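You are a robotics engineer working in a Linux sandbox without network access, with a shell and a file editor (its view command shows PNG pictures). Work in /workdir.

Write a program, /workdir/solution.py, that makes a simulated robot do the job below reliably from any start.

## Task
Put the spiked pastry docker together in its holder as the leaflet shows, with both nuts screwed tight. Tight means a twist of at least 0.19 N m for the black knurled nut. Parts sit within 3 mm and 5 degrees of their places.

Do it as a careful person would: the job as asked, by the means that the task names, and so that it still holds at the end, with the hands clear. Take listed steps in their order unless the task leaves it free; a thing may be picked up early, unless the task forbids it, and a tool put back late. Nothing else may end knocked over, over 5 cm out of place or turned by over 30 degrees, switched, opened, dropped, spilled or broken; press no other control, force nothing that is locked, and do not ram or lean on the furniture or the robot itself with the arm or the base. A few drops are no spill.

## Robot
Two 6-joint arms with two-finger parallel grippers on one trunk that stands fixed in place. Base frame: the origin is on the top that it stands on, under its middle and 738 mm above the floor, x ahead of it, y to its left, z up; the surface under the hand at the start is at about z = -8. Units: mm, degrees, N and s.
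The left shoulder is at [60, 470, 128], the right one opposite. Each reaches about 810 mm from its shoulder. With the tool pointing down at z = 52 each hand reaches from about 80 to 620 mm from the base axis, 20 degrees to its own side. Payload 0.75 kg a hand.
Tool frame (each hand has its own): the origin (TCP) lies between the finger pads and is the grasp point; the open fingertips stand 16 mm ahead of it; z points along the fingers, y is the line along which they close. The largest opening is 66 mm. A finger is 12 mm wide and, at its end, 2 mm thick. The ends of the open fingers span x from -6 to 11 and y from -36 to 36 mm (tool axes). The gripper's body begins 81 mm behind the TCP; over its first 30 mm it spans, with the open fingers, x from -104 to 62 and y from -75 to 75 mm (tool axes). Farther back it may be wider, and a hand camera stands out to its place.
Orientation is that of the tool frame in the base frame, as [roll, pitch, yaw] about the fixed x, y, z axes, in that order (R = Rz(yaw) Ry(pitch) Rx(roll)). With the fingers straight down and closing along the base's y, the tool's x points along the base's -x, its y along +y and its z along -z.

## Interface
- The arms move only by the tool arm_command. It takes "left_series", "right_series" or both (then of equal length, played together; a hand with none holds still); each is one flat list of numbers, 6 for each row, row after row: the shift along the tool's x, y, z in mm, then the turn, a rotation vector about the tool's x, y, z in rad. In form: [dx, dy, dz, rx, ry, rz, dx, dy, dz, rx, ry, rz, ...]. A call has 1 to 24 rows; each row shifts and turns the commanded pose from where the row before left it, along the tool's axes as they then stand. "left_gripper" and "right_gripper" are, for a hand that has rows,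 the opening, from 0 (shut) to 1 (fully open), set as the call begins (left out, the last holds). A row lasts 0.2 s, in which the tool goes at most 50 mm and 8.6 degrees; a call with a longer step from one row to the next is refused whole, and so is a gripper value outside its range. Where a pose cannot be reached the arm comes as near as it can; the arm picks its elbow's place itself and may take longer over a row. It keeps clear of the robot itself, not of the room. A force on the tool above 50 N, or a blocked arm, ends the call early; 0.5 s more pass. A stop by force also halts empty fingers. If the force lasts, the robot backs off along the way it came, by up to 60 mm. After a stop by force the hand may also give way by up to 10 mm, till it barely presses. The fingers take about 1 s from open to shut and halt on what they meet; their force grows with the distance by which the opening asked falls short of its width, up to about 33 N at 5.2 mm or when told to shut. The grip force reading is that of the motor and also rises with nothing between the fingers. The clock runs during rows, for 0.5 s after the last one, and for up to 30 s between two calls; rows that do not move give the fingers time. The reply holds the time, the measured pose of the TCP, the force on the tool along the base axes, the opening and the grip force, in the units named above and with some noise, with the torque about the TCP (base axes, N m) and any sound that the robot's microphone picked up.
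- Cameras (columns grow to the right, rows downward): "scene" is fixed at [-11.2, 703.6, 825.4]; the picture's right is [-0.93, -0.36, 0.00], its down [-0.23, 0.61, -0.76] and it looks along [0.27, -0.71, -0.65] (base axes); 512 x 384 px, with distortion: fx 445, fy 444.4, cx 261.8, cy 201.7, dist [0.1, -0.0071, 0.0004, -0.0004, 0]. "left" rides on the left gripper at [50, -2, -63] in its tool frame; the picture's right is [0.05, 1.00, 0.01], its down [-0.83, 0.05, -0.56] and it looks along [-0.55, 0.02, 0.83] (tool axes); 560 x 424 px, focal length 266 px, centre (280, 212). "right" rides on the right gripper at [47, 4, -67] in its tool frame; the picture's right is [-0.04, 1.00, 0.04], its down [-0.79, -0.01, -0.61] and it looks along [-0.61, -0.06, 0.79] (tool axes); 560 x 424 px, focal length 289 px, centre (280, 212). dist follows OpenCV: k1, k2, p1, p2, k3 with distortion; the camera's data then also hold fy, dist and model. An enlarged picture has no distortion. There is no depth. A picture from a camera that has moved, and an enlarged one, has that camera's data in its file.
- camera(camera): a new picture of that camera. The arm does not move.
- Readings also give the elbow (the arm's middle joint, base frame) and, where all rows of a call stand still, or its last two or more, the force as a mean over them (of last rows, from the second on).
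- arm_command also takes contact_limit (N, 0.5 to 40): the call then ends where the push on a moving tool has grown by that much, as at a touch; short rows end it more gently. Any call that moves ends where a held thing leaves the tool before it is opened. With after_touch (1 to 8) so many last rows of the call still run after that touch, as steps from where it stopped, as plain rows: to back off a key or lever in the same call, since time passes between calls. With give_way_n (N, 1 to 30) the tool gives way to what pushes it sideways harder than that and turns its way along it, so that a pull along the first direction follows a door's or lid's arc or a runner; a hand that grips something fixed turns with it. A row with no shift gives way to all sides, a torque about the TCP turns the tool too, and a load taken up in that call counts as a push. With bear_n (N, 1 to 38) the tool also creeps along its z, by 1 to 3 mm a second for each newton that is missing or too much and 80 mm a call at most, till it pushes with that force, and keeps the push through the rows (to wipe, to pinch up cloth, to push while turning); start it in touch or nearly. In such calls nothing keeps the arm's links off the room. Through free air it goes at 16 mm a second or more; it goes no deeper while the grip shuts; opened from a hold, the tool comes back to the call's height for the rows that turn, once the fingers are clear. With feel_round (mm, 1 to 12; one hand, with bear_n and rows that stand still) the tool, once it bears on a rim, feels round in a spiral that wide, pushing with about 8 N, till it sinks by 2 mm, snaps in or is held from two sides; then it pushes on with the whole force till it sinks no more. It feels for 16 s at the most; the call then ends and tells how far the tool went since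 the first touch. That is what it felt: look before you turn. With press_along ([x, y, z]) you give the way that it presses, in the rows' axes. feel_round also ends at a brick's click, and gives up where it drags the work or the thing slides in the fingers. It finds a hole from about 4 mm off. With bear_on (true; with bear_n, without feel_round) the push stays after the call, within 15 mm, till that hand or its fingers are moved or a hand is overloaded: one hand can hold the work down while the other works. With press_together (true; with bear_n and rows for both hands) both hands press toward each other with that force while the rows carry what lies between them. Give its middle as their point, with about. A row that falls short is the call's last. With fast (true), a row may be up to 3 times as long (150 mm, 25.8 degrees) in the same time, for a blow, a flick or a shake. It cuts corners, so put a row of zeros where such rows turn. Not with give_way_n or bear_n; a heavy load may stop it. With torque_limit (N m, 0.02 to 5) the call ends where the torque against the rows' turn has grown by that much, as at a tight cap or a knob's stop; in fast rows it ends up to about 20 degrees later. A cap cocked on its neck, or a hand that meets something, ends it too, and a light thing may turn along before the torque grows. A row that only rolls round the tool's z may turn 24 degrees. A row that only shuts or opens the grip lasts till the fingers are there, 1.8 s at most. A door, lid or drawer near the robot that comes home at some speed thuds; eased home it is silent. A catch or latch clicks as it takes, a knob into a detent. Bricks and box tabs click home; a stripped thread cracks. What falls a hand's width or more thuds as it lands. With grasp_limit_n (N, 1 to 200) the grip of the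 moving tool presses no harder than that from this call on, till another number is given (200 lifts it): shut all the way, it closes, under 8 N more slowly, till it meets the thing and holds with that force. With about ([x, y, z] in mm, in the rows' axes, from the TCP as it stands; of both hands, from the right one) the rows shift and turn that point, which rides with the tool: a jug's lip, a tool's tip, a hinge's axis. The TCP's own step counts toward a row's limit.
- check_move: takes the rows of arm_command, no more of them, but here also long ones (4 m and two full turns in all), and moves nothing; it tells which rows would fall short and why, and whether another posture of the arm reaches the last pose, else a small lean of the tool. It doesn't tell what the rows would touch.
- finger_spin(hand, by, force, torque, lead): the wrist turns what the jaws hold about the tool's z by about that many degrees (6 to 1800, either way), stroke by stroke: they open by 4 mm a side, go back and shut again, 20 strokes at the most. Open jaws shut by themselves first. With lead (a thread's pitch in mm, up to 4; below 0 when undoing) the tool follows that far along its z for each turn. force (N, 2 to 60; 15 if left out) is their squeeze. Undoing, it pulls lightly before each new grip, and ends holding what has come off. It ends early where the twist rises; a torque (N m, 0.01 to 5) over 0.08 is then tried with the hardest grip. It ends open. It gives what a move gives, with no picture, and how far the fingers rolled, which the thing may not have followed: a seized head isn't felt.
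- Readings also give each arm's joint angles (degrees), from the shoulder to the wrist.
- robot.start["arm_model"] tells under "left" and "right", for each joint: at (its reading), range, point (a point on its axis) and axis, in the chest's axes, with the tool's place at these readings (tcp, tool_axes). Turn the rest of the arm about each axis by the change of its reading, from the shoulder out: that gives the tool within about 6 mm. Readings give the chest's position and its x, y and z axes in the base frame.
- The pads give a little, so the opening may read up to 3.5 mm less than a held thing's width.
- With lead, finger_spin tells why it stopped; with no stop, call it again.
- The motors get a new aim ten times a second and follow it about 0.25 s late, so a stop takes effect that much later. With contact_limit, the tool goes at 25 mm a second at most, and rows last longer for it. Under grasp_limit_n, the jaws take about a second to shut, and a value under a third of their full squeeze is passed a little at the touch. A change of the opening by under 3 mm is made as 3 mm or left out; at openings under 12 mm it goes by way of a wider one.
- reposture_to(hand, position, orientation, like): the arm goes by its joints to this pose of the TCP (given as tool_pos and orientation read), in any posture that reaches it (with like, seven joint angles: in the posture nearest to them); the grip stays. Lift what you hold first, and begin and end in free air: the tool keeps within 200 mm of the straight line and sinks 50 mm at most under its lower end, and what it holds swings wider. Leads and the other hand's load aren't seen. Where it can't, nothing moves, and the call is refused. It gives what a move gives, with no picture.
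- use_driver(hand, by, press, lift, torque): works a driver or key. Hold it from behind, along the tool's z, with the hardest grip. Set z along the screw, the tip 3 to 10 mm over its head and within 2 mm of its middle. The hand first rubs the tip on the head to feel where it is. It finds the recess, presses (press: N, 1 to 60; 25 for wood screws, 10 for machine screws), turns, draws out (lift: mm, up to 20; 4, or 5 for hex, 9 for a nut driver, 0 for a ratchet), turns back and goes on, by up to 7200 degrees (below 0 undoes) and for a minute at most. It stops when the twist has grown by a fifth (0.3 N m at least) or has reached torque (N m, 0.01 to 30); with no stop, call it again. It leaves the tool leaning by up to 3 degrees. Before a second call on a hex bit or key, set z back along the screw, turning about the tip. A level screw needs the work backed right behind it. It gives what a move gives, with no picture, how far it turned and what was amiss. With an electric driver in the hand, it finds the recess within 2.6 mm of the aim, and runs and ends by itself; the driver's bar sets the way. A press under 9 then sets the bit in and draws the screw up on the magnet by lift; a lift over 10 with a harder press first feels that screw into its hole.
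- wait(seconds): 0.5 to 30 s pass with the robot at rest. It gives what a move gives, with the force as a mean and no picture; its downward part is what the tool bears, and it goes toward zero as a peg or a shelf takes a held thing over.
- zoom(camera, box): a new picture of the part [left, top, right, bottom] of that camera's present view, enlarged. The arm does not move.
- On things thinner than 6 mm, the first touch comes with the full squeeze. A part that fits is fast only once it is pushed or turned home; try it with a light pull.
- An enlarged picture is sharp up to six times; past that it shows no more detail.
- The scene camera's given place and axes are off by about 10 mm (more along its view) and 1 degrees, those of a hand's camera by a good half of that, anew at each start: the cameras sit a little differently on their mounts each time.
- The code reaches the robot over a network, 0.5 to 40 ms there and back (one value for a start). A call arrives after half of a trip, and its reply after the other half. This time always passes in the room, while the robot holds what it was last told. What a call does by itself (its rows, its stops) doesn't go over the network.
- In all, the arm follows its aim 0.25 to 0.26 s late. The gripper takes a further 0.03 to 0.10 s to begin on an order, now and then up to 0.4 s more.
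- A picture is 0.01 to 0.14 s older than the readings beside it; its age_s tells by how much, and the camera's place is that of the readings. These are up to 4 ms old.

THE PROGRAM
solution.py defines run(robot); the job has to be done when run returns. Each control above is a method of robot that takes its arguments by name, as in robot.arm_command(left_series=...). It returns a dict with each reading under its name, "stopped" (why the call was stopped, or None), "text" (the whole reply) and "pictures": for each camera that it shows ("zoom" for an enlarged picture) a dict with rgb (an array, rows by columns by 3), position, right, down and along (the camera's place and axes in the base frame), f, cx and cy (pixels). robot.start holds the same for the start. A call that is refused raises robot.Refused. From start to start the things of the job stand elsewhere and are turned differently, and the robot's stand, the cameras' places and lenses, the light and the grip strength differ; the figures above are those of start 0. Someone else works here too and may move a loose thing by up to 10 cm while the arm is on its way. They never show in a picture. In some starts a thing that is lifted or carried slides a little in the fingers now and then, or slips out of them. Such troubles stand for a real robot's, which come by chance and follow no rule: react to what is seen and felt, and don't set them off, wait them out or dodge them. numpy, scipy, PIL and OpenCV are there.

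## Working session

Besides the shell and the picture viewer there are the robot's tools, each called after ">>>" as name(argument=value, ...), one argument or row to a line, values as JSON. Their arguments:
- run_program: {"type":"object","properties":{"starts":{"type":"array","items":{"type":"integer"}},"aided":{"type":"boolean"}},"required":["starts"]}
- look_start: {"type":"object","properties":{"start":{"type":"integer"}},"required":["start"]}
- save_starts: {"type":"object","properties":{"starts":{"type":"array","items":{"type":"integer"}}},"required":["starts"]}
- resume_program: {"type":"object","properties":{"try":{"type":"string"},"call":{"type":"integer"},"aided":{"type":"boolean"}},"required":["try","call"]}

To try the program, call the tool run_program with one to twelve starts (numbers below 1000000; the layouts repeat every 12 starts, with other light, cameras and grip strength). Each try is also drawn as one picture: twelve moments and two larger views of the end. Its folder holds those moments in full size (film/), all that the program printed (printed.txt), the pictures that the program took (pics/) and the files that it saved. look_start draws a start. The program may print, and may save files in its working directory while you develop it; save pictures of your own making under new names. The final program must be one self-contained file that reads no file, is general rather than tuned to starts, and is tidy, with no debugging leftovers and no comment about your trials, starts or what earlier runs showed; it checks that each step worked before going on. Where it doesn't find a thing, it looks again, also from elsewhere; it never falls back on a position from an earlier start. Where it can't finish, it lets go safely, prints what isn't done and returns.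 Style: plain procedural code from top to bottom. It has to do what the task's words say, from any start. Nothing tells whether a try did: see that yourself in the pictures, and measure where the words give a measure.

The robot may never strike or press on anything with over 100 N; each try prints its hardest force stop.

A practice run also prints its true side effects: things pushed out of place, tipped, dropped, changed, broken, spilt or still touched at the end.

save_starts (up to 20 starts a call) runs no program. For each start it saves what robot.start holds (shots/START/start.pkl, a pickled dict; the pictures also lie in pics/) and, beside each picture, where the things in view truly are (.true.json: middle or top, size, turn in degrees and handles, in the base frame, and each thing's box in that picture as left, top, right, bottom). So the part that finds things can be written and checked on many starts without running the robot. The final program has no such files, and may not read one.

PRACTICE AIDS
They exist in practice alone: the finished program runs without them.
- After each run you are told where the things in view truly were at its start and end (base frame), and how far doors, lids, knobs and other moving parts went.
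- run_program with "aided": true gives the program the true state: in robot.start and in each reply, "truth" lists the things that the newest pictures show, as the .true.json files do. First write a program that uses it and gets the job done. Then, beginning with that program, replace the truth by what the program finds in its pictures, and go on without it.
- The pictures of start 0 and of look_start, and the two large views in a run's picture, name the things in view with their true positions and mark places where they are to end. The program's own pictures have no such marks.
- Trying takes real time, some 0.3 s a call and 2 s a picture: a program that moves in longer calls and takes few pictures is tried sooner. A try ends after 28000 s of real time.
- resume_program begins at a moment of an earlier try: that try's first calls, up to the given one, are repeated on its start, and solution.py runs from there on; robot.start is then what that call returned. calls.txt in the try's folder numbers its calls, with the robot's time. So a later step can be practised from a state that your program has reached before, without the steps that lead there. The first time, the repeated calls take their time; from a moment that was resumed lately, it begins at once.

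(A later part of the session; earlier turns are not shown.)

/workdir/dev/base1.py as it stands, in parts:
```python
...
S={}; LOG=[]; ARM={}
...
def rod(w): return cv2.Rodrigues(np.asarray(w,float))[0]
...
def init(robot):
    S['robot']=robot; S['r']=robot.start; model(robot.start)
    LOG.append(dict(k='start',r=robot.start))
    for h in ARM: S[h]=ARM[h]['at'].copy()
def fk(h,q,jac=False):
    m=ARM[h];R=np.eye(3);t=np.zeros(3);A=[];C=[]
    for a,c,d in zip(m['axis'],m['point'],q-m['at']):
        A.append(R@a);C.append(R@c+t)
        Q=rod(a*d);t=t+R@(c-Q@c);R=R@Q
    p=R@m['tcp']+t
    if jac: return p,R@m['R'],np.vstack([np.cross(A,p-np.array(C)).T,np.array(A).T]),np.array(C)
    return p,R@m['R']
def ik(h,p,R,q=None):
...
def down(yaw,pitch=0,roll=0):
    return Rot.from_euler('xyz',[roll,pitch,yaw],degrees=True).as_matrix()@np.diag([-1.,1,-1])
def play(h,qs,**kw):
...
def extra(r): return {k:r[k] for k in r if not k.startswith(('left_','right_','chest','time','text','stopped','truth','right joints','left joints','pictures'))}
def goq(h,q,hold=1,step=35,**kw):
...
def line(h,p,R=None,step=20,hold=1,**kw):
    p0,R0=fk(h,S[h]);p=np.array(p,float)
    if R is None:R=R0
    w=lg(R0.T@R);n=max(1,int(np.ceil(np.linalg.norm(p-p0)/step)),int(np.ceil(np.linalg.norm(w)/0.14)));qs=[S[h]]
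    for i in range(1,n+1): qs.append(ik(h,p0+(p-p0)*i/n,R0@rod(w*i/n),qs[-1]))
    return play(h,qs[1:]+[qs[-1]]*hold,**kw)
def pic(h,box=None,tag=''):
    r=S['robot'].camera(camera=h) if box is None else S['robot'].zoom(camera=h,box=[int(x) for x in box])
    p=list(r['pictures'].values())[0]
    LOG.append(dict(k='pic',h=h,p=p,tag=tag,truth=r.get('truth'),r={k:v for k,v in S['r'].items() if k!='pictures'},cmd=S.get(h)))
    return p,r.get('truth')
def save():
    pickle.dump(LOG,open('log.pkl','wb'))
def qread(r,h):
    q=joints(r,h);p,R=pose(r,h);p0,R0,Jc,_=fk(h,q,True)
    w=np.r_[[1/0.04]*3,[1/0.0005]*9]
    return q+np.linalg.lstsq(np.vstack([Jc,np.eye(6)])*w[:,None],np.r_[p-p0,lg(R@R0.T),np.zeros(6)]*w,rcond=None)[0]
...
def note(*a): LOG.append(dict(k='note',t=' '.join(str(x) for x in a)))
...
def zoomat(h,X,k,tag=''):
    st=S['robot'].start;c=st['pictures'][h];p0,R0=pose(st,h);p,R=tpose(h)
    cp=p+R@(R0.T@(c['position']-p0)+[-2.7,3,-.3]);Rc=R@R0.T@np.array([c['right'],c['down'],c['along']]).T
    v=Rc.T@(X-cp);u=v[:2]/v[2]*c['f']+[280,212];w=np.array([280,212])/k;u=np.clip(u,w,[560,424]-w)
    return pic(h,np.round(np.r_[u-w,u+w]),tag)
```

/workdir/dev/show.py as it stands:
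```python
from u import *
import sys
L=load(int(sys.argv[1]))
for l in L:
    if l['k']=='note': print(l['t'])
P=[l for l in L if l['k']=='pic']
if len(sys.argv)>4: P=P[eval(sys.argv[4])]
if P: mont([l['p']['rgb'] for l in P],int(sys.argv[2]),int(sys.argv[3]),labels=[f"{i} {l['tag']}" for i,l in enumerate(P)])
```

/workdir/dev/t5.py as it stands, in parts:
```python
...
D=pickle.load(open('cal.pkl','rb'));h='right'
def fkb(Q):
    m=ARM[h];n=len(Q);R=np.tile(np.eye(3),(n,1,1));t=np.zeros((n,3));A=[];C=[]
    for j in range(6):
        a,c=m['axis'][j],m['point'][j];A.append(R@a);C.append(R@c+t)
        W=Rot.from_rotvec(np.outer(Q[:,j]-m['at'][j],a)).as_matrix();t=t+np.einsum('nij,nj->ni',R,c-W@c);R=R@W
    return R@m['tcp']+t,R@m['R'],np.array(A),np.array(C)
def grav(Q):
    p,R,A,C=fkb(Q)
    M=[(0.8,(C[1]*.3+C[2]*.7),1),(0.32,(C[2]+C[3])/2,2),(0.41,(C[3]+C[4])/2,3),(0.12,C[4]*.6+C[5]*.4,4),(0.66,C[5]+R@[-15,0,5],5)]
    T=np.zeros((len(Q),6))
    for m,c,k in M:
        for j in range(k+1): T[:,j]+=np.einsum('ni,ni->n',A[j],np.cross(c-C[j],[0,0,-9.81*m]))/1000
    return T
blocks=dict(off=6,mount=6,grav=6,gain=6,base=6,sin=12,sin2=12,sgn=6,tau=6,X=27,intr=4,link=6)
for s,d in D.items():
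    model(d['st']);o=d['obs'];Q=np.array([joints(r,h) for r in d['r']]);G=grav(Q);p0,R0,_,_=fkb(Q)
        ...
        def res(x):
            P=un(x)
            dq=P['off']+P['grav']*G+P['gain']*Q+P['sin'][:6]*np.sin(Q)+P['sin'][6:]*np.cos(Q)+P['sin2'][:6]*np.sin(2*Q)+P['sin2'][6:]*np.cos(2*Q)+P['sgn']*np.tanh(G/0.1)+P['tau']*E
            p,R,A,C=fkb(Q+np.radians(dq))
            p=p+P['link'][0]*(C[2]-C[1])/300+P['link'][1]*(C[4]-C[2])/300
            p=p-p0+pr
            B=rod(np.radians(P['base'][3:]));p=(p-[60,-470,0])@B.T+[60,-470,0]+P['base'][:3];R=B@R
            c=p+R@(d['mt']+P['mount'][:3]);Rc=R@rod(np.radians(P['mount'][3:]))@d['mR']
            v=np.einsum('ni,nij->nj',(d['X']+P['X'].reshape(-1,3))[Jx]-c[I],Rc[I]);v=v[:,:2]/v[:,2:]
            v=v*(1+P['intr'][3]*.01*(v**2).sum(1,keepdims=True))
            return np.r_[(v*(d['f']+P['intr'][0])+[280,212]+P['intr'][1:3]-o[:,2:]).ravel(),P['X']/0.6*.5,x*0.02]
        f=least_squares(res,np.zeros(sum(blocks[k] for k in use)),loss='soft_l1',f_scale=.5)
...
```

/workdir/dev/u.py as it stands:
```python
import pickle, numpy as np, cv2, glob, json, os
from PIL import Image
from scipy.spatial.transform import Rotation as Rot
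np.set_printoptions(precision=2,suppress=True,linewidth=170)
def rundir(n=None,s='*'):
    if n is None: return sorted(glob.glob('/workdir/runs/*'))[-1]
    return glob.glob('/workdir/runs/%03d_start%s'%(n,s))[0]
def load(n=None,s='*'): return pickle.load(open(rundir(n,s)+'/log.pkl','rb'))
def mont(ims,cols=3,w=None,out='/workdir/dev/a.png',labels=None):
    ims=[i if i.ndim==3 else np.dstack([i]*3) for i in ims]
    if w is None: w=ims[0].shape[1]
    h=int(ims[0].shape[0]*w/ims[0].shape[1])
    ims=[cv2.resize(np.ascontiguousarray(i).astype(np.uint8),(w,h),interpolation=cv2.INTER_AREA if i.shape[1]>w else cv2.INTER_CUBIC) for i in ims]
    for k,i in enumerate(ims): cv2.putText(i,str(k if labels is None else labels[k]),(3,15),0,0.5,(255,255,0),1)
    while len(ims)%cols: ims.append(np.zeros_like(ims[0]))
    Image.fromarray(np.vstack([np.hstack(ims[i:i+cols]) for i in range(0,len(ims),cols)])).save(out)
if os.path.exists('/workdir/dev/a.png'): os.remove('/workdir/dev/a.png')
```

View /workdir/dev/a.png

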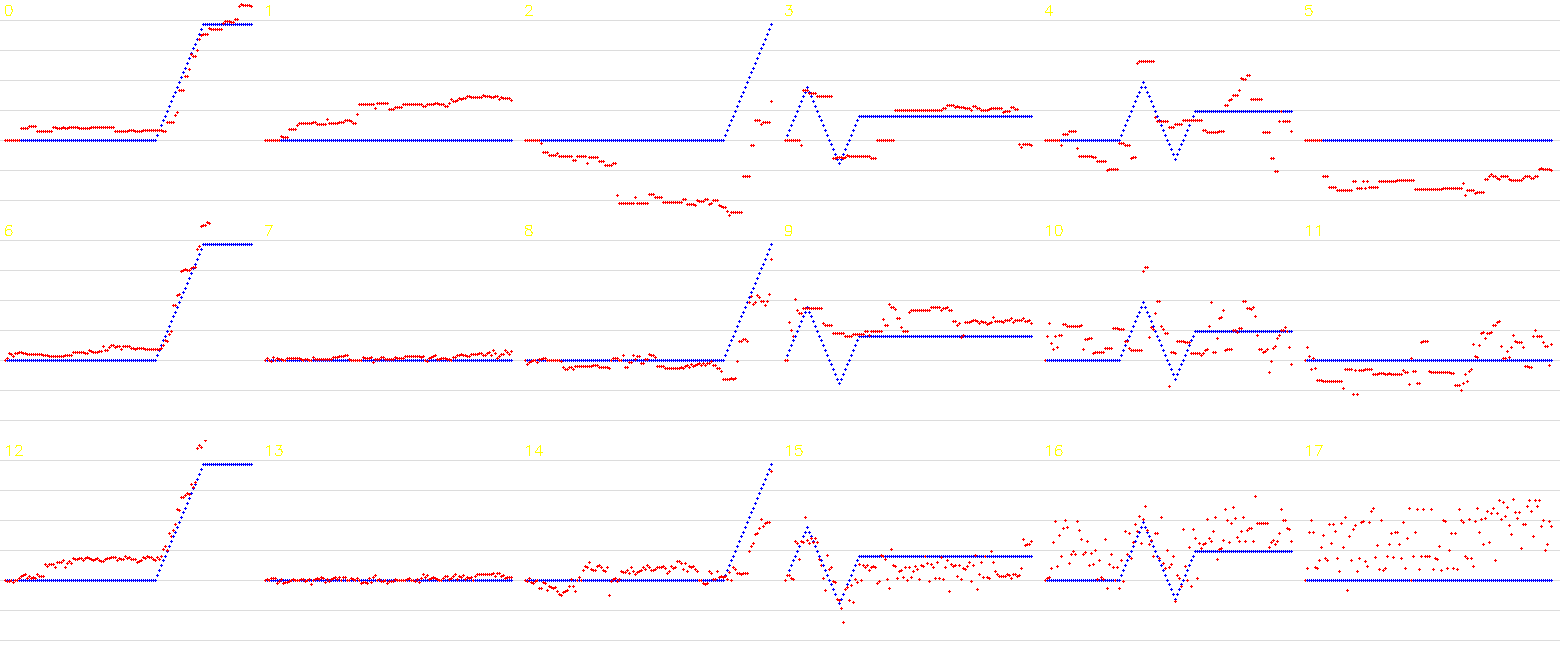

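```bash
cd /workdir/dev; df -h /workdir | tail -1; du -sh ../runs; ls ../runs/005_start6/pics/*.png | wc -l
cat > t8.py <<'E'
import re
src=open('t5.py').read()
src=re.sub(r"for use in \[.*\]:","for use in ['off mount grav base link X']:",src).replace("for s,d in D.items():","for s,d in list(D.items())[:1]:").replace("P['X']/0.6*.5,","P['X']/0.5*.3,P['base']*[.1,.1,.1,.3,.3,3],P['grav']*1.5,P['link']*.2,")
exec(src)
print(P)
def campose(r):
    Q=qread(r,h)[None];p,R,A,C=fkb(Q+np.radians(P['off']+P['grav']*grav(Q)))
    p=p+P['link'][0]*(C[2]-C[1])/300+P['link'][1]*(C[4]-C[2])/300
    B=rod(np.radians(P['base'][3:]));p=(p-[60,-470,0])@B.T+[60,-470,0]+P['base'][:3];R=B@R
    return (p+R@(d['mt']+P['mount'][:3]))[0],(R@rod(np.radians(P['mount'][3:]))@d['mR'])[0],p[0],R[0]
L=load(8);PP=[l for l in L if l['k']=='pic']
def rect(l,o,e1,e2,half,n=380,gain=1,tick=5):
    c,R,_,_=campose(l['r']);p=l['p'];g=(np.arange(n)+.5-n/2)*2*half/n
    X=np.array(o)+g[None,:,None]*np.array(e1)+g[:,None,None]*np.array(e2);v=(X-c)@R
    im=cv2.remap(p['rgb'],(v[...,0]/v[...,2]*p['f']+p['cx']-.5).astype('f'),(v[...,1]/v[...,2]*p['f']+p['cy']-.5).astype('f'),cv2.INTER_CUBIC)
    im=np.clip(im*float(gain),0,255).astype(np.uint8)
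    for a in np.arange(-(half//tick)*tick,half,tick):
        for b in np.arange(-(half//tick)*tick,half,tick): cv2.circle(im,(int(n/2+a*n/2/half),int(n/2+b*n/2/half)),1 if a or b else 2,(255,255,0) if a and b else (0,255,255),-1)
    return im
if __name__=='__main__':
  ex,ey,ez=np.eye(3);a=np.radians(85);u=np.array([np.cos(a),np.sin(a),0]);w=np.cross(ez,u);A=np.array([289.5,-64.5,0])
  ims=[rect(PP[0],[151,-157,10.5],ex,ey,25),rect(PP[2],[134,24,4.5],ex,ey,12.5),rect(PP[4],[343,-263,8.4],ex,ey,15,gain=3),rect(PP[6],[220,-399,18],[.906,.423,0],[-.423,.906,0],47.5,tick=10)]
  ims+=[rect(PP[k],A+[0,0,118],e,-ez,19) for k,e in((9,w),(11,u),(13,u))]
  ims+=[rect(PP[k],A+[0,0,70]-u*70,u,-ez,95,tick=20) for k in (10,12)]
  ims+=[rect(PP[15],A+[0,0,118]-u*59,u,-ez,19), rect(PP[10],A+[0,0,4]-u*85,u,w,126.67,tick=20)]
  _,_,p,R=campose(PP[14]['r']);ims+=[rect(PP[14],p+R[:,2]*16,R[:,0],R[:,1],19,gain=2)]
  _,_,p,R=campose(PP[8]['r']);ims+=[rect(PP[8],p+R[:,1]*y,R[:,0],R[:,2],38,gain=3,tick=10) for y in (-33,33)]
  mont(ims,5)
E
python3 t8.py | head -8
```

```text
/dev/vda        252G  1.7G   80G   3% /
261M	../runs
88
6 ['off', 'mount', 'grav', 'base', 'link', 'X'] med 0.16 cost 23.2
{'off': array([ 0.7 , -0.38,  1.12, -2.36,  2.12,  2.81]), 'mount': array([-2.81,  2.96, -0.78,  0.28,  0.54, -0.07]), 'grav': array([ 0.  , -0.01, -0.19,  0.  ,  0.18, -0.  ]), 'gain': array([0., 0., 0., 0., 0., 0.]), 'base': array([ 8.95,  3.42,  0.01, -0.55, -0.36,  0.  ]), 'sin': array([0., 0., 0., 0., 0., 0., 0., 0., 0., 0., 0., 0.]), 'sin2': array([0., 0., 0., 0., 0., 0., 0., 0., 0., 0., 0., 0.]), 'sgn': array([0., 0., 0., 0., 0., 0.]), 'tau': array([0., 0., 0., 0., 0., 0.]), 'X': array([ 0.13,  0.01, -0.73,  0.19,  0.37,  2.15,  0.25,  0.2 , -0.31, -0.48,  0.66,  1.76, -0.23, -0.2 , -0.48, -0.24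, -0.17,  0.58, -0.71,  1.48,  0.73,
        0.41, -2.68, -2.11,  0.4 , -1.32, -0.69]), 'intr': array([0., 0., 0., 0.]), 'link': array([-0.92, -0.59,  0.  ,  0.  , -0.  ,  0.  ])}
```

View /workdir/dev/a.png

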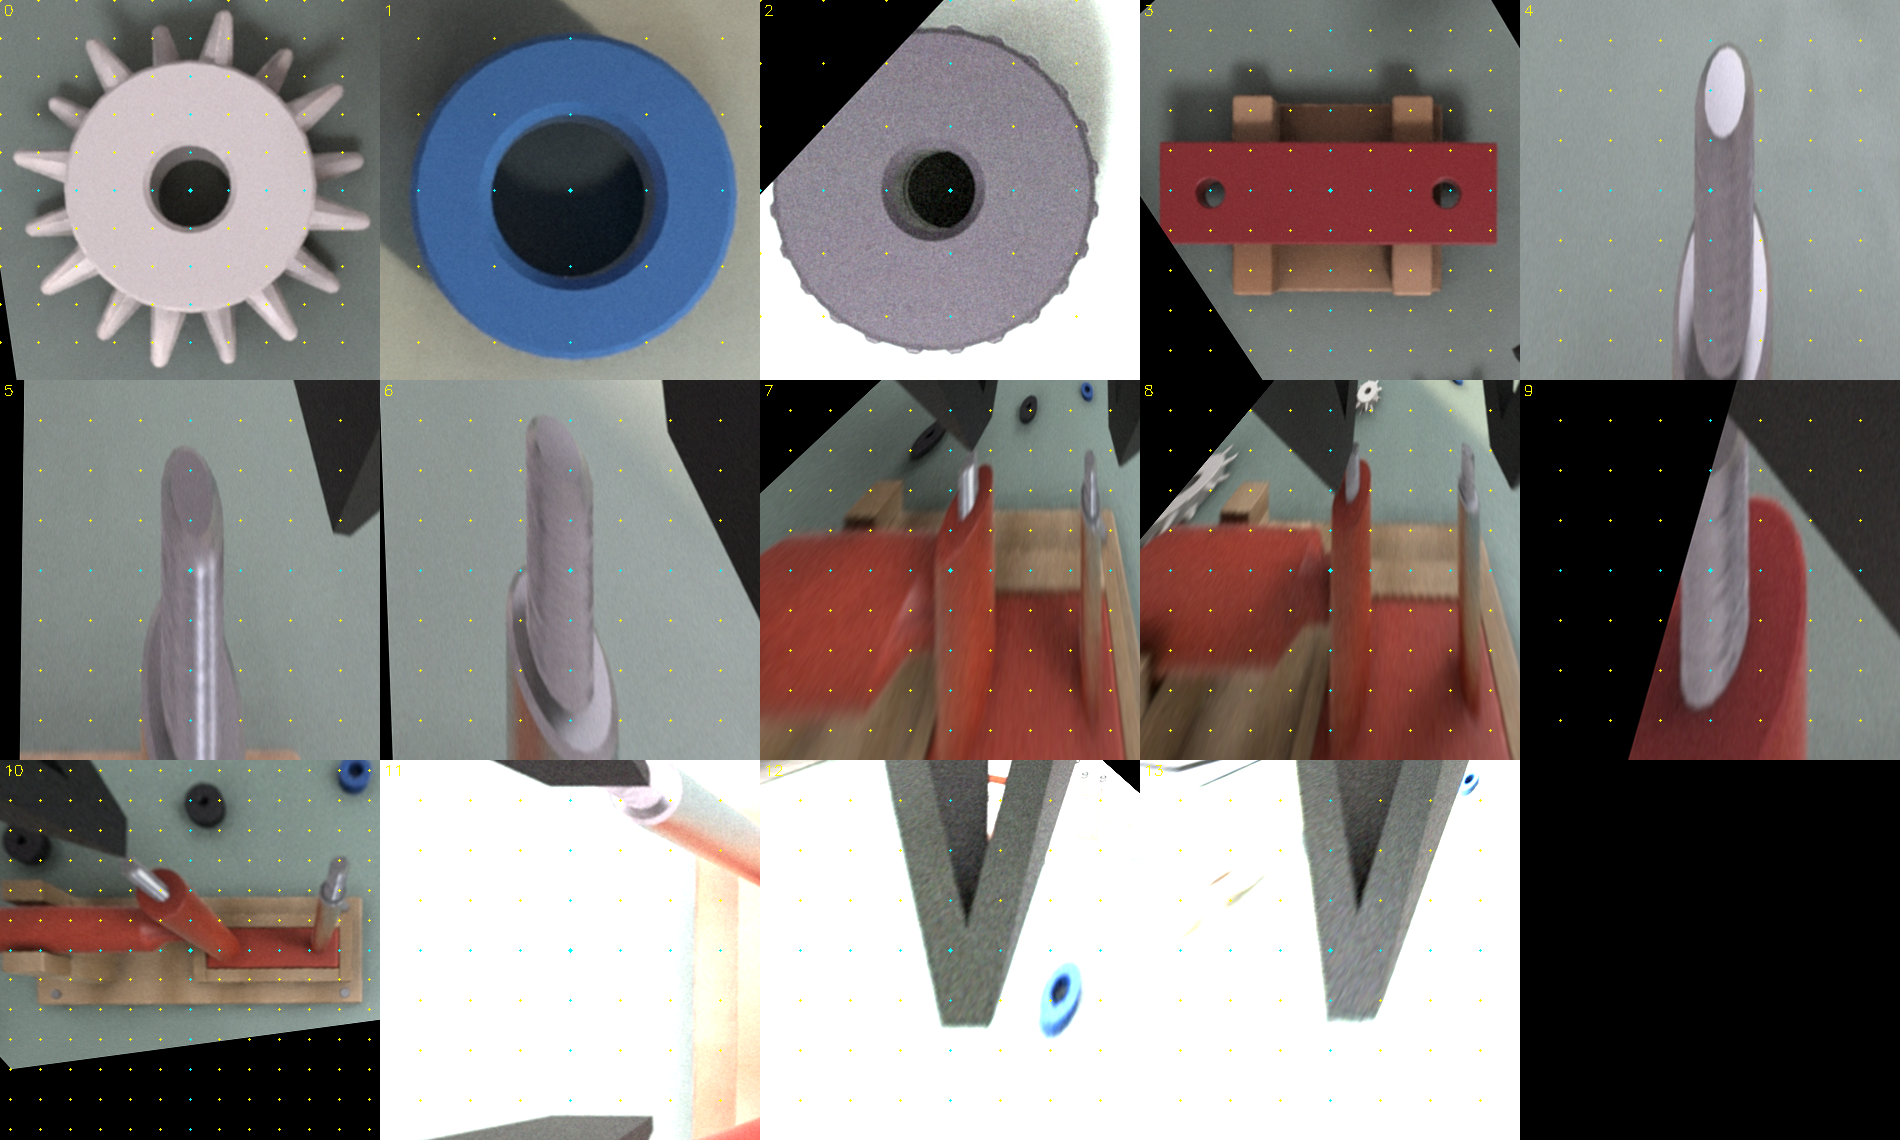

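```bash
cd /workdir; cat dev/base1.py > dev/base2.py; cat >> dev/base2.py <<'E'
def tfk(q):
    _,R,Jc,C=fk('right',q,True);A=Jc[3:].T
    M=[(0.8,(C[1]*.3+C[2]*.7),1),(0.32,(C[2]+C[3])/2,2),(0.41,(C[3]+C[4])/2,3),(0.12,C[4]*.6+C[5]*.4,4),(0.66,C[5]+R@[-15,0,5],5)]
    T=np.zeros(6)
    for m,c,k in M:
        for j in range(k+1): T[j]+=A[j]@np.cross(c-C[j],[0,0,-9.81*m])/1000
    p,R,_,C=fk('right',q+np.radians(np.array([0.7,-0.38,1.12,-2.36,2.12,2.81])+np.array([0,-0.01,-0.19,0,0.18,0])*T),True)
    p=p-.92*(C[2]-C[1])/300-.59*(C[4]-C[2])/300
    B=rod(np.radians([-.55,-.36,0]));return B@(p-[60,-470,0])+[68.95,-466.58,0],B@R
def tik(h,p,R,q=None):
    p=np.array(p,float);p1,R1=p.copy(),R
    for i in range(4):
        q=ik(h,p1,R1,q);pt,Rt=tfk(q);p1=p1+p-pt;R1=R@Rt.T@R1
    return q
def tpose(h): return tfk(qread(S['r'],h))
def servo(h,p,R,tol=.6,n=14):
    for i in range(n):
        q=qread(S['r'],h);pt,Rt=tfk(q);e=p-pt
        if np.linalg.norm(e[:2])<tol and abs(e[2])<1: break
        if i<2 or abs(e[2])>1: d=(tik(h,p,R,q)-q)*.8
        else:
            d=np.zeros(6);d[3:5]=.7*np.linalg.solve(fk(h,q,True)[2][:2,3:5],e[:2])
        play(h,[S[h]+d])
    note('servo',i,e)
def st(h,t,ref=0):
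    r=S['r'];p,R=tpose(h);note(t,p-ref,'cmd',tfk(S[h])[0]-ref,'F',r[h+'_force'],'T',r[h+'_torque'],'gap',r[h+'_finger_gap'],r[h+'_grasp_force'],extra(r))
def scene(X,k=6,tag=''):
    c=S['robot'].start['pictures']['scene'];v=np.array([c['right'],c['down'],c['along']])@(X-c['position']);u=v[:2]/v[2]*c['f']+[c['cx'],c['cy']];w=np.array([256,192])/k
    p,T=pic('scene',np.r_[u-w,u+w],tag)
    note('   truth',[(t['name'][-6:],t['centre'],t.get('tilt')) for t in T if np.linalg.norm(np.array(t['centre'])[:2]-X[:2])<70 and t['centre'][2]>X[2]-130])
def pick(h,X,yaw,tipz,dx=3,op=1):
    R=down(yaw);p=np.array([X[0],X[1],tipz+15])-R[:,0]*dx
    goq(h,tik(h,[p[0],p[1],185],R),right_gripper=op);goq(h,tik(h,p+[0,0,25],R));servo(h,p+[0,0,25],R,1)
    line(h,fk(h,S[h])[0]-[0,0,23],step=10);servo(h,p,R);st(h,'at',p)
    play(h,[S[h]]*7,right_gripper=0);st(h,'shut',p)
    line(h,fk(h,S[h])[0]+[0,0,170]);st(h,'up');p,R=tpose(h);zoomat(h,p+R[:,2]*5,2,'held');scene(p)
A=np.array([288.0,-64.8,128])
E
cat dev/base2.py > solution.py; cat >> solution.py <<'E'
def run(robot):
  try:
    init(robot); h='right'
    for X,yaw,op,depth in [([151,-157],-12+11.25,1,75),([134,24],100,.7,60),([220,-309],18,1,55)]:
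        pick(h,X,yaw,-5.3+1.5,op=op)
        R=down(85);p=A+[0,0,16.5]-R[:,0]*3
        goq(h,tik(h,p+[0,0,25],R));goq(h,tik(h,p+[0,0,10],R));servo(h,p+[0,0,3],R);scene(p)
        for i in range(11):
            line(h,fk(h,S[h])[0]-[0,0,3],hold=0);st(h,'dn',p)
        scene(p)
        if (tpose(h)[0]-p)[2]<-22:
            for i in range(3): line(h,fk(h,S[h])[0]-[0,0,(depth-30)/3],step=4,hold=0);st(h,'dn',p)
        scene(p-[0,0,40])
        play(h,[S[h]]*5,right_gripper=op);st(h,'open',p);line(h,fk(h,S[h])[0]+[0,0,depth+40]);scene(p-[0,0,70])
  finally: save()
E
```

```text
(no output)
```

>>> run_program(
  starts=[6],
  aided=true,
)

```text
start 6: the program ran to its end; ended at 109 s after 121 calls; force stops 0; side effects: none; picture: runs/010_start6/film.png
truly, at the start (base frame, mm): spiked wheel middle [209.0, 166.0, 3.0], turned 17.0 degrees; blue spacer middle [410.0, -50.0, 0.0], turned -122.0 degrees; spiked wheel middle [151.0, -157.0, 3.0], turned -12.0 degrees; blue spacer middle [334.0, 31.0, 0.0], turned 174.0 degrees; spiked wheel middle [335.0, 122.0, 3.0], turned -54.0 degrees; blue spacer middle [134.0, 24.0, 0.0], turned -147.0 degrees; spiked wheel middle [220.0, -309.0, 3.0], turned 18.0 degrees; side arm middle [220.0, -399.0, 14.0], turned 25.0 degrees; black knurled nut middle [343.0, -263.0, 2.0], turned 113.0 degrees; black knurled nut middle [378.0, -147.0, 2.0], turned 10.0 degrees; chestnut paste roll middle [449.0, 455.0, 16.0], turned -96.0 degrees; clear barrel middle [342.0, 395.0, 20.0], turned -75.0 degrees; red seal ring middle [359.0, 483.0, -2.0]; paste board middle [449.0, 455.0, -3.0], turned -96.0 degrees; piston middle [480.0, 382.0, 35.0], turned -65.0 degrees; docker frame middle [282.0, -149.0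, 66.0], turned -95.0 degrees
truly, at the end (base frame, mm): spiked wheel middle [209.0, 166.0, 3.0], turned 17.0 degrees; blue spacer middle [410.0, -50.0, 0.0], turned -122.0 degrees; spiked wheel middle [290.0, -65.0, 20.0], turned 79.0 degrees; blue spacer middle [334.0, 31.0, 0.0], turned 174.0 degrees; spiked wheel middle [335.0, 122.0, 3.0], turned -54.0 degrees; blue spacer middle [290.0, -65.0, 33.0], turned -164.0 degrees; spiked wheel middle [289.0, -65.0, 46.0], turned 115.0 degrees; side arm middle [220.0, -399.0, 14.0], turned 25.0 degrees; black knurled nut middle [343.0, -263.0, 2.0], turned 113.0 degrees; black knurled nut middle [378.0, -147.0, 2.0], turned 10.0 degrees; docker frame middle [282.0, -149.0, 66.0], turned -95.0 degrees; chestnut paste roll middle [449.0, 455.0, 16.0], turned -96.0 degrees; clear barrel middle [342.0, 395.0, 20.0], turned -75.0 degrees; red seal ring middle [359.0, 483.0, -2.0]; paste board middle [449.0, 455.0, -3.0], turned -96.0 degrees; piston middle [480.0, 382.0, 35.0], turned -65.0 degrees
```

```bash
cd /workdir/dev; python3 show.py 10 6 320 | sed 's/  */ /g; s/ T \[[^]]*\]//; s/{}//'
```

```text
servo 1 [-0.27 -0.63 -0.13]
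servo 3 [ 0.45 -0.15 0.6 ]
at [-0.45 0.15 -0.6 ] cmd [-3.33 -0.87 -1.97] F [-0.2, 0.2, 1.8] gap 66.0 0.0 
shut [-0.64 -0.23 -1.24] cmd [-3.33 -0.87 -1.97] F [-0.9, 1.1, 1.3] gap 46.7 31.1 
up [ 155.03 -157.56 170.02] cmd [ 152.32 -155.62 178.89] F [1.2, 0.5, -3.7] gap 46.7 30.6 
 truth [(' wheel', [155.0, -158.0, 163.0], 2)]
servo 2 [ 0.18 -0.09 0.11]
 truth [(' wheel', [289.0, -63.0, 139.0], 3)]
dn [ 0.4 -0.33 -0.61] cmd [ 0.59 -0.41 -2.98] F [-0.2, 0.6, 1.5] gap 46.7 30.8 
dn [ 0.58 0.2 -3.22] cmd [ 0.59 -0.43 -5.98] F [-0.8, 1.0, 2.3] gap 46.7 30.9 
dn [ 0.51 0.31 -6.9 ] cmd [ 0.59 -0.46 -8.97] F [-0.1, 0.6, 2.5] gap 46.7 31.1 
dn [ 0.9 0.57 -9.29] cmd [ 0.59 -0.48 -11.97] F [0.3, 0.4, 2.5] gap 46.7 31.4 
dn [ 0.9 0.85 -12.49] cmd [ 0.59 -0.5 -14.97] F [-0.7, 1.4, 3.2] gap 46.7 30.6 
dn [ 0.71 0.31 -17.25] cmd [ 0.59 -0.53 -17.96] F [0.7, 1.0, 1.9] gap 46.7 30.9 
dn [ 0.53 0.2 -18.79] cmd [ 0.59 -0.55 -20.96] F [-0.6, 0.1, 2.0] gap 46.7 30.9 
dn [ 0.91 0.38 -21.19] cmd [ 0.59 -0.58 -23.95] F [-0.3, 0.3, 1.8] gap 46.7 30.7 
dn [ 1. 1.19 -21.63] cmd [ 0.59 -0.6 -26.95] F [-1.0, 2.4, 10.0] gap 46.7 30.6 
dn [ 1.08 1.19 -21.55] cmd [ 0.59 -0.62 -29.94] F [1.5, 2.7, 13.3] gap 46.7 30.4 
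dn [ 1.08 1.11 -21.6 ] cmd [ 0.59 -0.65 -32.94] F [0.6, 0.3, 14.9] gap 46.7 31.0 
 truth [(' wheel', [290.0, -62.0, 115.0], 4)]
 truth [(' wheel', [290.0, -62.0, 115.0], 4)]
open [ 0.61 0.11 -30.82] cmd [ 0.59 -0.65 -32.94] F [-0.2, 0.2, 2.1] gap 65.8 0.0 
 truth [(' wheel', [290.0, -65.0, 20.0], 0)]
servo 4 [-0.09 0.29 0.41]
servo 11 [-0.31 0.19 0.38]
at [ 0.31 -0.19 -0.38] cmd [0.08 1.67 3.18] F [-0.1, -2.9, 1.2] gap 46.7 0.0 
shut [ 0.56 1.1 -0.32] cmd [0.08 1.67 3.18] F [0.1, 2.7, 2.3] gap 19.2 30.8 
up [134.03 29.59 172.88] cmd [133.47 30.29 184.08] F [-0.9, -3.2, -2.8] gap 19.2 31.1 
 truth [('spacer', [135.0, 24.0, 162.0], 1)]
servo 6 [0.19 0.42 0.2 ]
 truth [(' wheel', [290.0, -65.0, 20.0], 0), ('spacer', [289.0, -68.0, 135.0], 1)]
dn [0.47 0.67 2.86] cmd [ 1.8 -0.92 11.85] F [3.2, 5.2, -0.2] gap 19.1 31.2 
dn [0.67 1.08 0.63] cmd [ 1.8 -0.94 8.85] F [3.1, 6.8, 0.5] gap 19.1 31.2 
dn [ 0.68 1.07 -1.36] cmd [ 1.8 -0.96 5.86] F [2.5, 6.7, 0.5] gap 19.1 30.5 
dn [ 0.67 1.22 -3.98] cmd [ 1.81 -0.99 2.86] F [3.5, 7.0, 0.8] gap 19.1 31.2 
dn [ 0.85 1.13 -6.01] cmd [ 1.81 -1.01 -0.14] F [2.5, 6.6, 0.0] gap 19.1 30.5 
dn [ 0.57 0.9 -8.51] cmd [ 1.81 -1.03 -3.13] F [2.5, 6.3, 0.7] gap 19.1 31.1 
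dn [ 0.29 0.3 -11.48] cmd [ 1.81 -1.06 -6.13] F [2.3, 6.0, 1.5] gap 19.1 31.4 
dn [ 0.99 0.19 -13.4 ] cmd [ 1.81 -1.08 -9.12] F [1.8, 4.6, 0.9] gap 19.1 31.2 
dn [ 0.98 -0.03 -15.71] cmd [ 1.81 -1.1 -12.12] F [2.5, 5.1, 2.6] gap 19.1 30.9 
dn [ 1.16 -0.15 -17.82] cmd [ 1.81 -1.12 -15.11] F [1.5, 3.0, 1.3] gap 19.1 31.0 
dn [ 1.07 0.06 -18.94] cmd [ 1.81 -1.15 -18.11] F [1.1, 1.6, 2.1] gap 19.1 30.9 
 truth [(' wheel', [290.0, -65.0, 20.0], 0), ('spacer', [290.0, -67.0, 113.0], 1)]
 truth [(' wheel', [290.0, -65.0, 20.0], 0), ('spacer', [290.0, -67.0, 113.0], 1)]
open [ 0.97 -0.07 -19.45] cmd [ 1.81 -1.15 -18.11] F [0.7, 2.3, 1.8] gap 46.1 0.0 
 truth [(' wheel', [290.0, -65.0, 20.0], 0), ('spacer', [289.0, -65.0, 33.0], 0)]
servo 1 [-0.06 -0.65 -0.21]
servo 1 [-0.28 0.21 -0.04]
at [ 0.28 -0.21 0.04] cmd [-2.71 -1.92 -3.09] F [-0.5, 0.4, 2.8] gap 66.0 0.0 
shut [-0.22 -0.77 -0.28] cmd [-2.71 -1.92 -3.09] F [-1.6, -2.3, 4.8] gap 48.2 30.4 
up [ 221.96 -309.92 172.16] cmd [ 222.57 -309.04 177.8 ] F [0.3, -0.1, -3.3] gap 48.2 30.8 
 truth [(' wheel', [219.0, -313.0, 163.0], 1)]
servo 13 [-0.36 0.59 -0.87]
 truth [(' wheel', [290.0, -65.0, 20.0], 0), ('spacer', [289.0, -65.0, 33.0], 0), (' wheel', [289.0, -67.0, 139.0], 1)]
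dn [0.74 0.92 3.69] cmd [ 0.48 -0.32 8.2 ] F [1.5, 5.1, 1.5] gap 48.2 30.5 
dn [0.92 1.18 1.85] cmd [ 0.49 -0.35 5.21] F [2.9, 4.2, 0.5] gap 48.2 31.4 
dn [ 1.01 0.67 -0.74] cmd [ 0.49 -0.37 2.21] F [3.0, 4.0, 1.2] gap 48.2 30.7 
dn [ 1.1 1.05 -2.56] cmd [ 0.49 -0.4 -0.78] F [1.9, 3.7, 1.4] gap 48.2 31.0 
dn [ 0.54 0.34 -6.91] cmd [ 0.49 -0.42 -3.78] F [0.4, 3.6, 0.7] gap 48.2 30.6 
dn [ 0.92 0.92 -8.15] cmd [ 0.49 -0.44 -6.78] F [0.8, 2.3, 1.5] gap 48.2 30.9 
dn [ 0.32 -0.03 -11.76] cmd [ 0.49 -0.47 -9.77] F [1.2, 3.7, 1.6] gap 48.2 31.0 
dn [ 0.71 0.39 -13.1 ] cmd [ 0.49 -0.49 -12.77] F [0.5, 2.1, 1.6] gap 48.2 30.9 
dn [ 0.22 -0.17 -16.86] cmd [ 0.49 -0.51 -15.76] F [0.8, 1.5, 2.6] gap 48.2 31.6 
dn [ 0.49 -0.07 -17.59] cmd [ 0.49 -0.53 -18.76] F [0.0, 1.9, 2.1] gap 48.2 30.8 
dn [ 0.39 -0.19 -20. ] cmd [ 0.49 -0.56 -21.75] F [-0.4, 1.6, 1.4] gap 48.2 30.6 
 truth [(' wheel', [290.0, -65.0, 20.0], 0), ('spacer', [289.0, -65.0, 33.0], 0), (' wheel', [289.0, -66.0, 115.0], 2)]
 truth [(' wheel', [290.0, -65.0, 20.0], 0), ('spacer', [289.0, -65.0, 33.0], 0), (' wheel', [289.0, -66.0, 115.0], 2)]
open [ 0.11 0.01 -21.82] cmd [ 0.49 -0.56 -21.75] F [1.3, 2.7, 2.1] gap 66.0 0.0 
 truth [(' wheel', [290.0, -65.0, 20.0], 0), ('spacer', [290.0, -65.0, 33.0], 0), (' wheel', [289.0, -65.0, 46.0], 0)]
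```

View /workdir/dev/a.png

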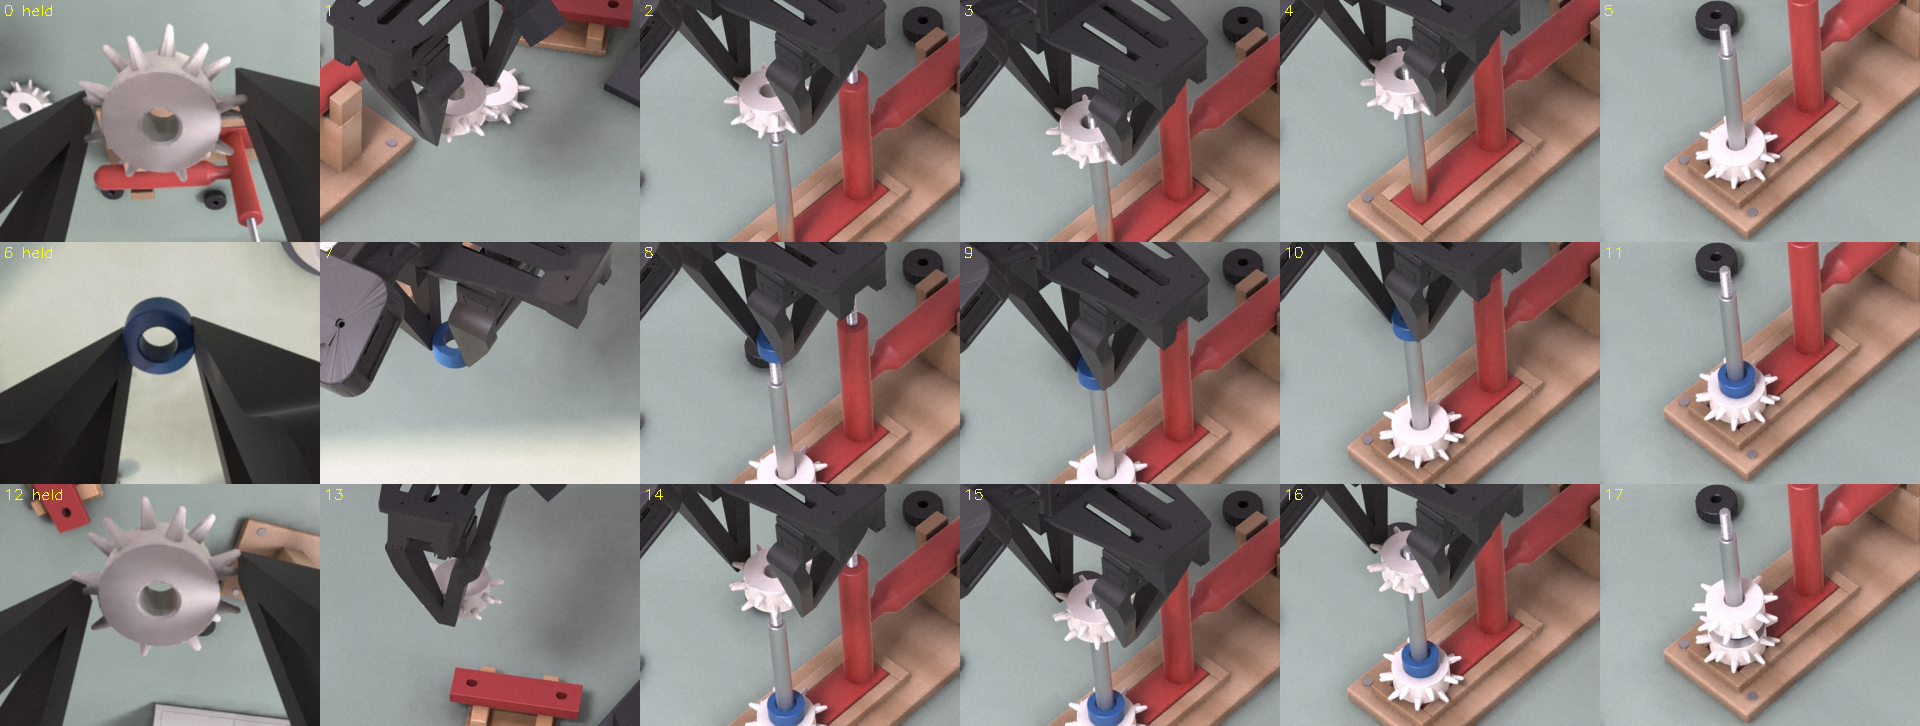

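```bash
cd /workdir; cat dev/base2.py > solution.py; cat >> solution.py <<'E'
def tru(name,near):
    T=S['robot'].camera(camera='right')['truth']
    return min([np.array(t['centre']) for t in T if name in t['name']],key=lambda c:np.linalg.norm(c-near))
def run(robot):
  try:
    init(robot); h='right';u=np.array([.0872,.9962,0]);A=np.array([289.5,-65,128])
    for name,X,yaw,tip,op,tg,y2,dx in [('side arm',[220,-399],25,6,.7,A-29.5*u,85,3),('knurled',[343,-263],-100,-3.8,.7,A,85,1),('knurled',[378,-147],-100,-3.8,.7,A-59*u,85,1)]:
        pick(h,X,yaw,tip,op=op,dx=dx)
        R=down(y2);p=tg+[0,0,16.5 if name!='side arm' else 11]-R[:,0]*dx
        goq(h,tik(h,p+[0,0,25],R));goq(h,tik(h,p+[0,0,10],R));servo(h,p+[0,0,5],R)
        e=tg-tru(name,p);e[2]=0;note('corr',e);p=p+e;servo(h,p+[0,0,3],R);scene(p)
        for i in range(12):
            line(h,fk(h,S[h])[0]-[0,0,3],hold=0);st(h,'dn',p)
            if S['r']['right_force'][2]>7: break
        scene(p)
        if name=='knurled':
            for k in range(4):
                S['r']=r=robot.finger_spin(hand=h,by=720,force=20,torque=.28,lead=1.0);st(h,'spin',p);note(r['time'],r['stopped'],r['right_joint angles']);scene(p)
                if 'twist' in r['text'] and k>0 and 0: break
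            S[h]=qread(r,h)
        play(h,[S[h]]*5,right_gripper=op);st(h,'open',p);line(h,fk(h,S[h])[0]+[0,0,40]);scene(p)
  finally: save()
E
```

```text
(no output)
```

>>> run_program(
  starts=[6],
  aided=true,
)

```text
start 6: the program ran to its end; ended at 444 s after 162 calls; force stops 0; side effects: dk nut1 was turned back after it was tightened; picture: runs/011_start6/film.png
truly, at the start (base frame, mm): spiked wheel middle [209.0, 166.0, 3.0], turned 17.0 degrees; blue spacer middle [410.0, -50.0, 0.0], turned -122.0 degrees; spiked wheel middle [151.0, -157.0, 3.0], turned -12.0 degrees; blue spacer middle [334.0, 31.0, 0.0], turned 174.0 degrees; spiked wheel middle [335.0, 122.0, 3.0], turned -54.0 degrees; blue spacer middle [134.0, 24.0, 0.0], turned -147.0 degrees; spiked wheel middle [220.0, -309.0, 3.0], turned 18.0 degrees; side arm middle [220.0, -399.0, 14.0], turned 25.0 degrees; black knurled nut middle [343.0, -263.0, 2.0], turned 113.0 degrees; black knurled nut middle [378.0, -147.0, 2.0], turned 10.0 degrees; chestnut paste roll middle [449.0, 455.0, 16.0], turned -96.0 degrees; clear barrel middle [342.0, 395.0, 20.0], turned -75.0 degrees; red seal ring middle [359.0, 483.0, -2.0]; paste board middle [449.0, 455.0, -3.0], turned -96.0 degrees; piston middle [480.0, 382.0, 35.0], turned -65.0 degrees; docker frame middle [282.0, -149.0, 66.0], turned -95.0 degrees
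truly, at the end (base frame, mm): spiked wheel middle [209.0, 166.0, 3.0], turned 17.0 degrees; blue spacer middle [410.0, -50.0, 0.0], turned -122.0 degrees; spiked wheel middle [151.0, -157.0, 3.0], turned -12.0 degrees; blue spacer middle [334.0, 31.0, 0.0], turned 174.0 degrees; spiked wheel middle [335.0, 122.0, 3.0], turned -54.0 degrees; blue spacer middle [134.0, 24.0, 0.0], turned -147.0 degrees; spiked wheel middle [220.0, -309.0, 3.0], turned 18.0 degrees; side arm middle [287.0, -93.0, 111.0], turned 84.0 degrees; black knurled nut middle [290.0, -64.0, 125.0], turned -99.0 degrees; black knurled nut middle [284.0, -123.0, 125.0], turned -116.0 degrees; docker frame middle [281.0, -148.0, 66.0], turned -96.0 degrees; chestnut paste roll middle [449.0, 455.0, 16.0], turned -96.0 degrees; clear barrel middle [342.0, 395.0, 20.0], turned -75.0 degrees; red seal ring middle [359.0, 483.0, -2.0]; paste board middle [449.0, 455.0, -3.0], turned -96.0 degrees; docker leaflet middle [573.0, -99.0, 119.0], turned -91.0 degrees
```

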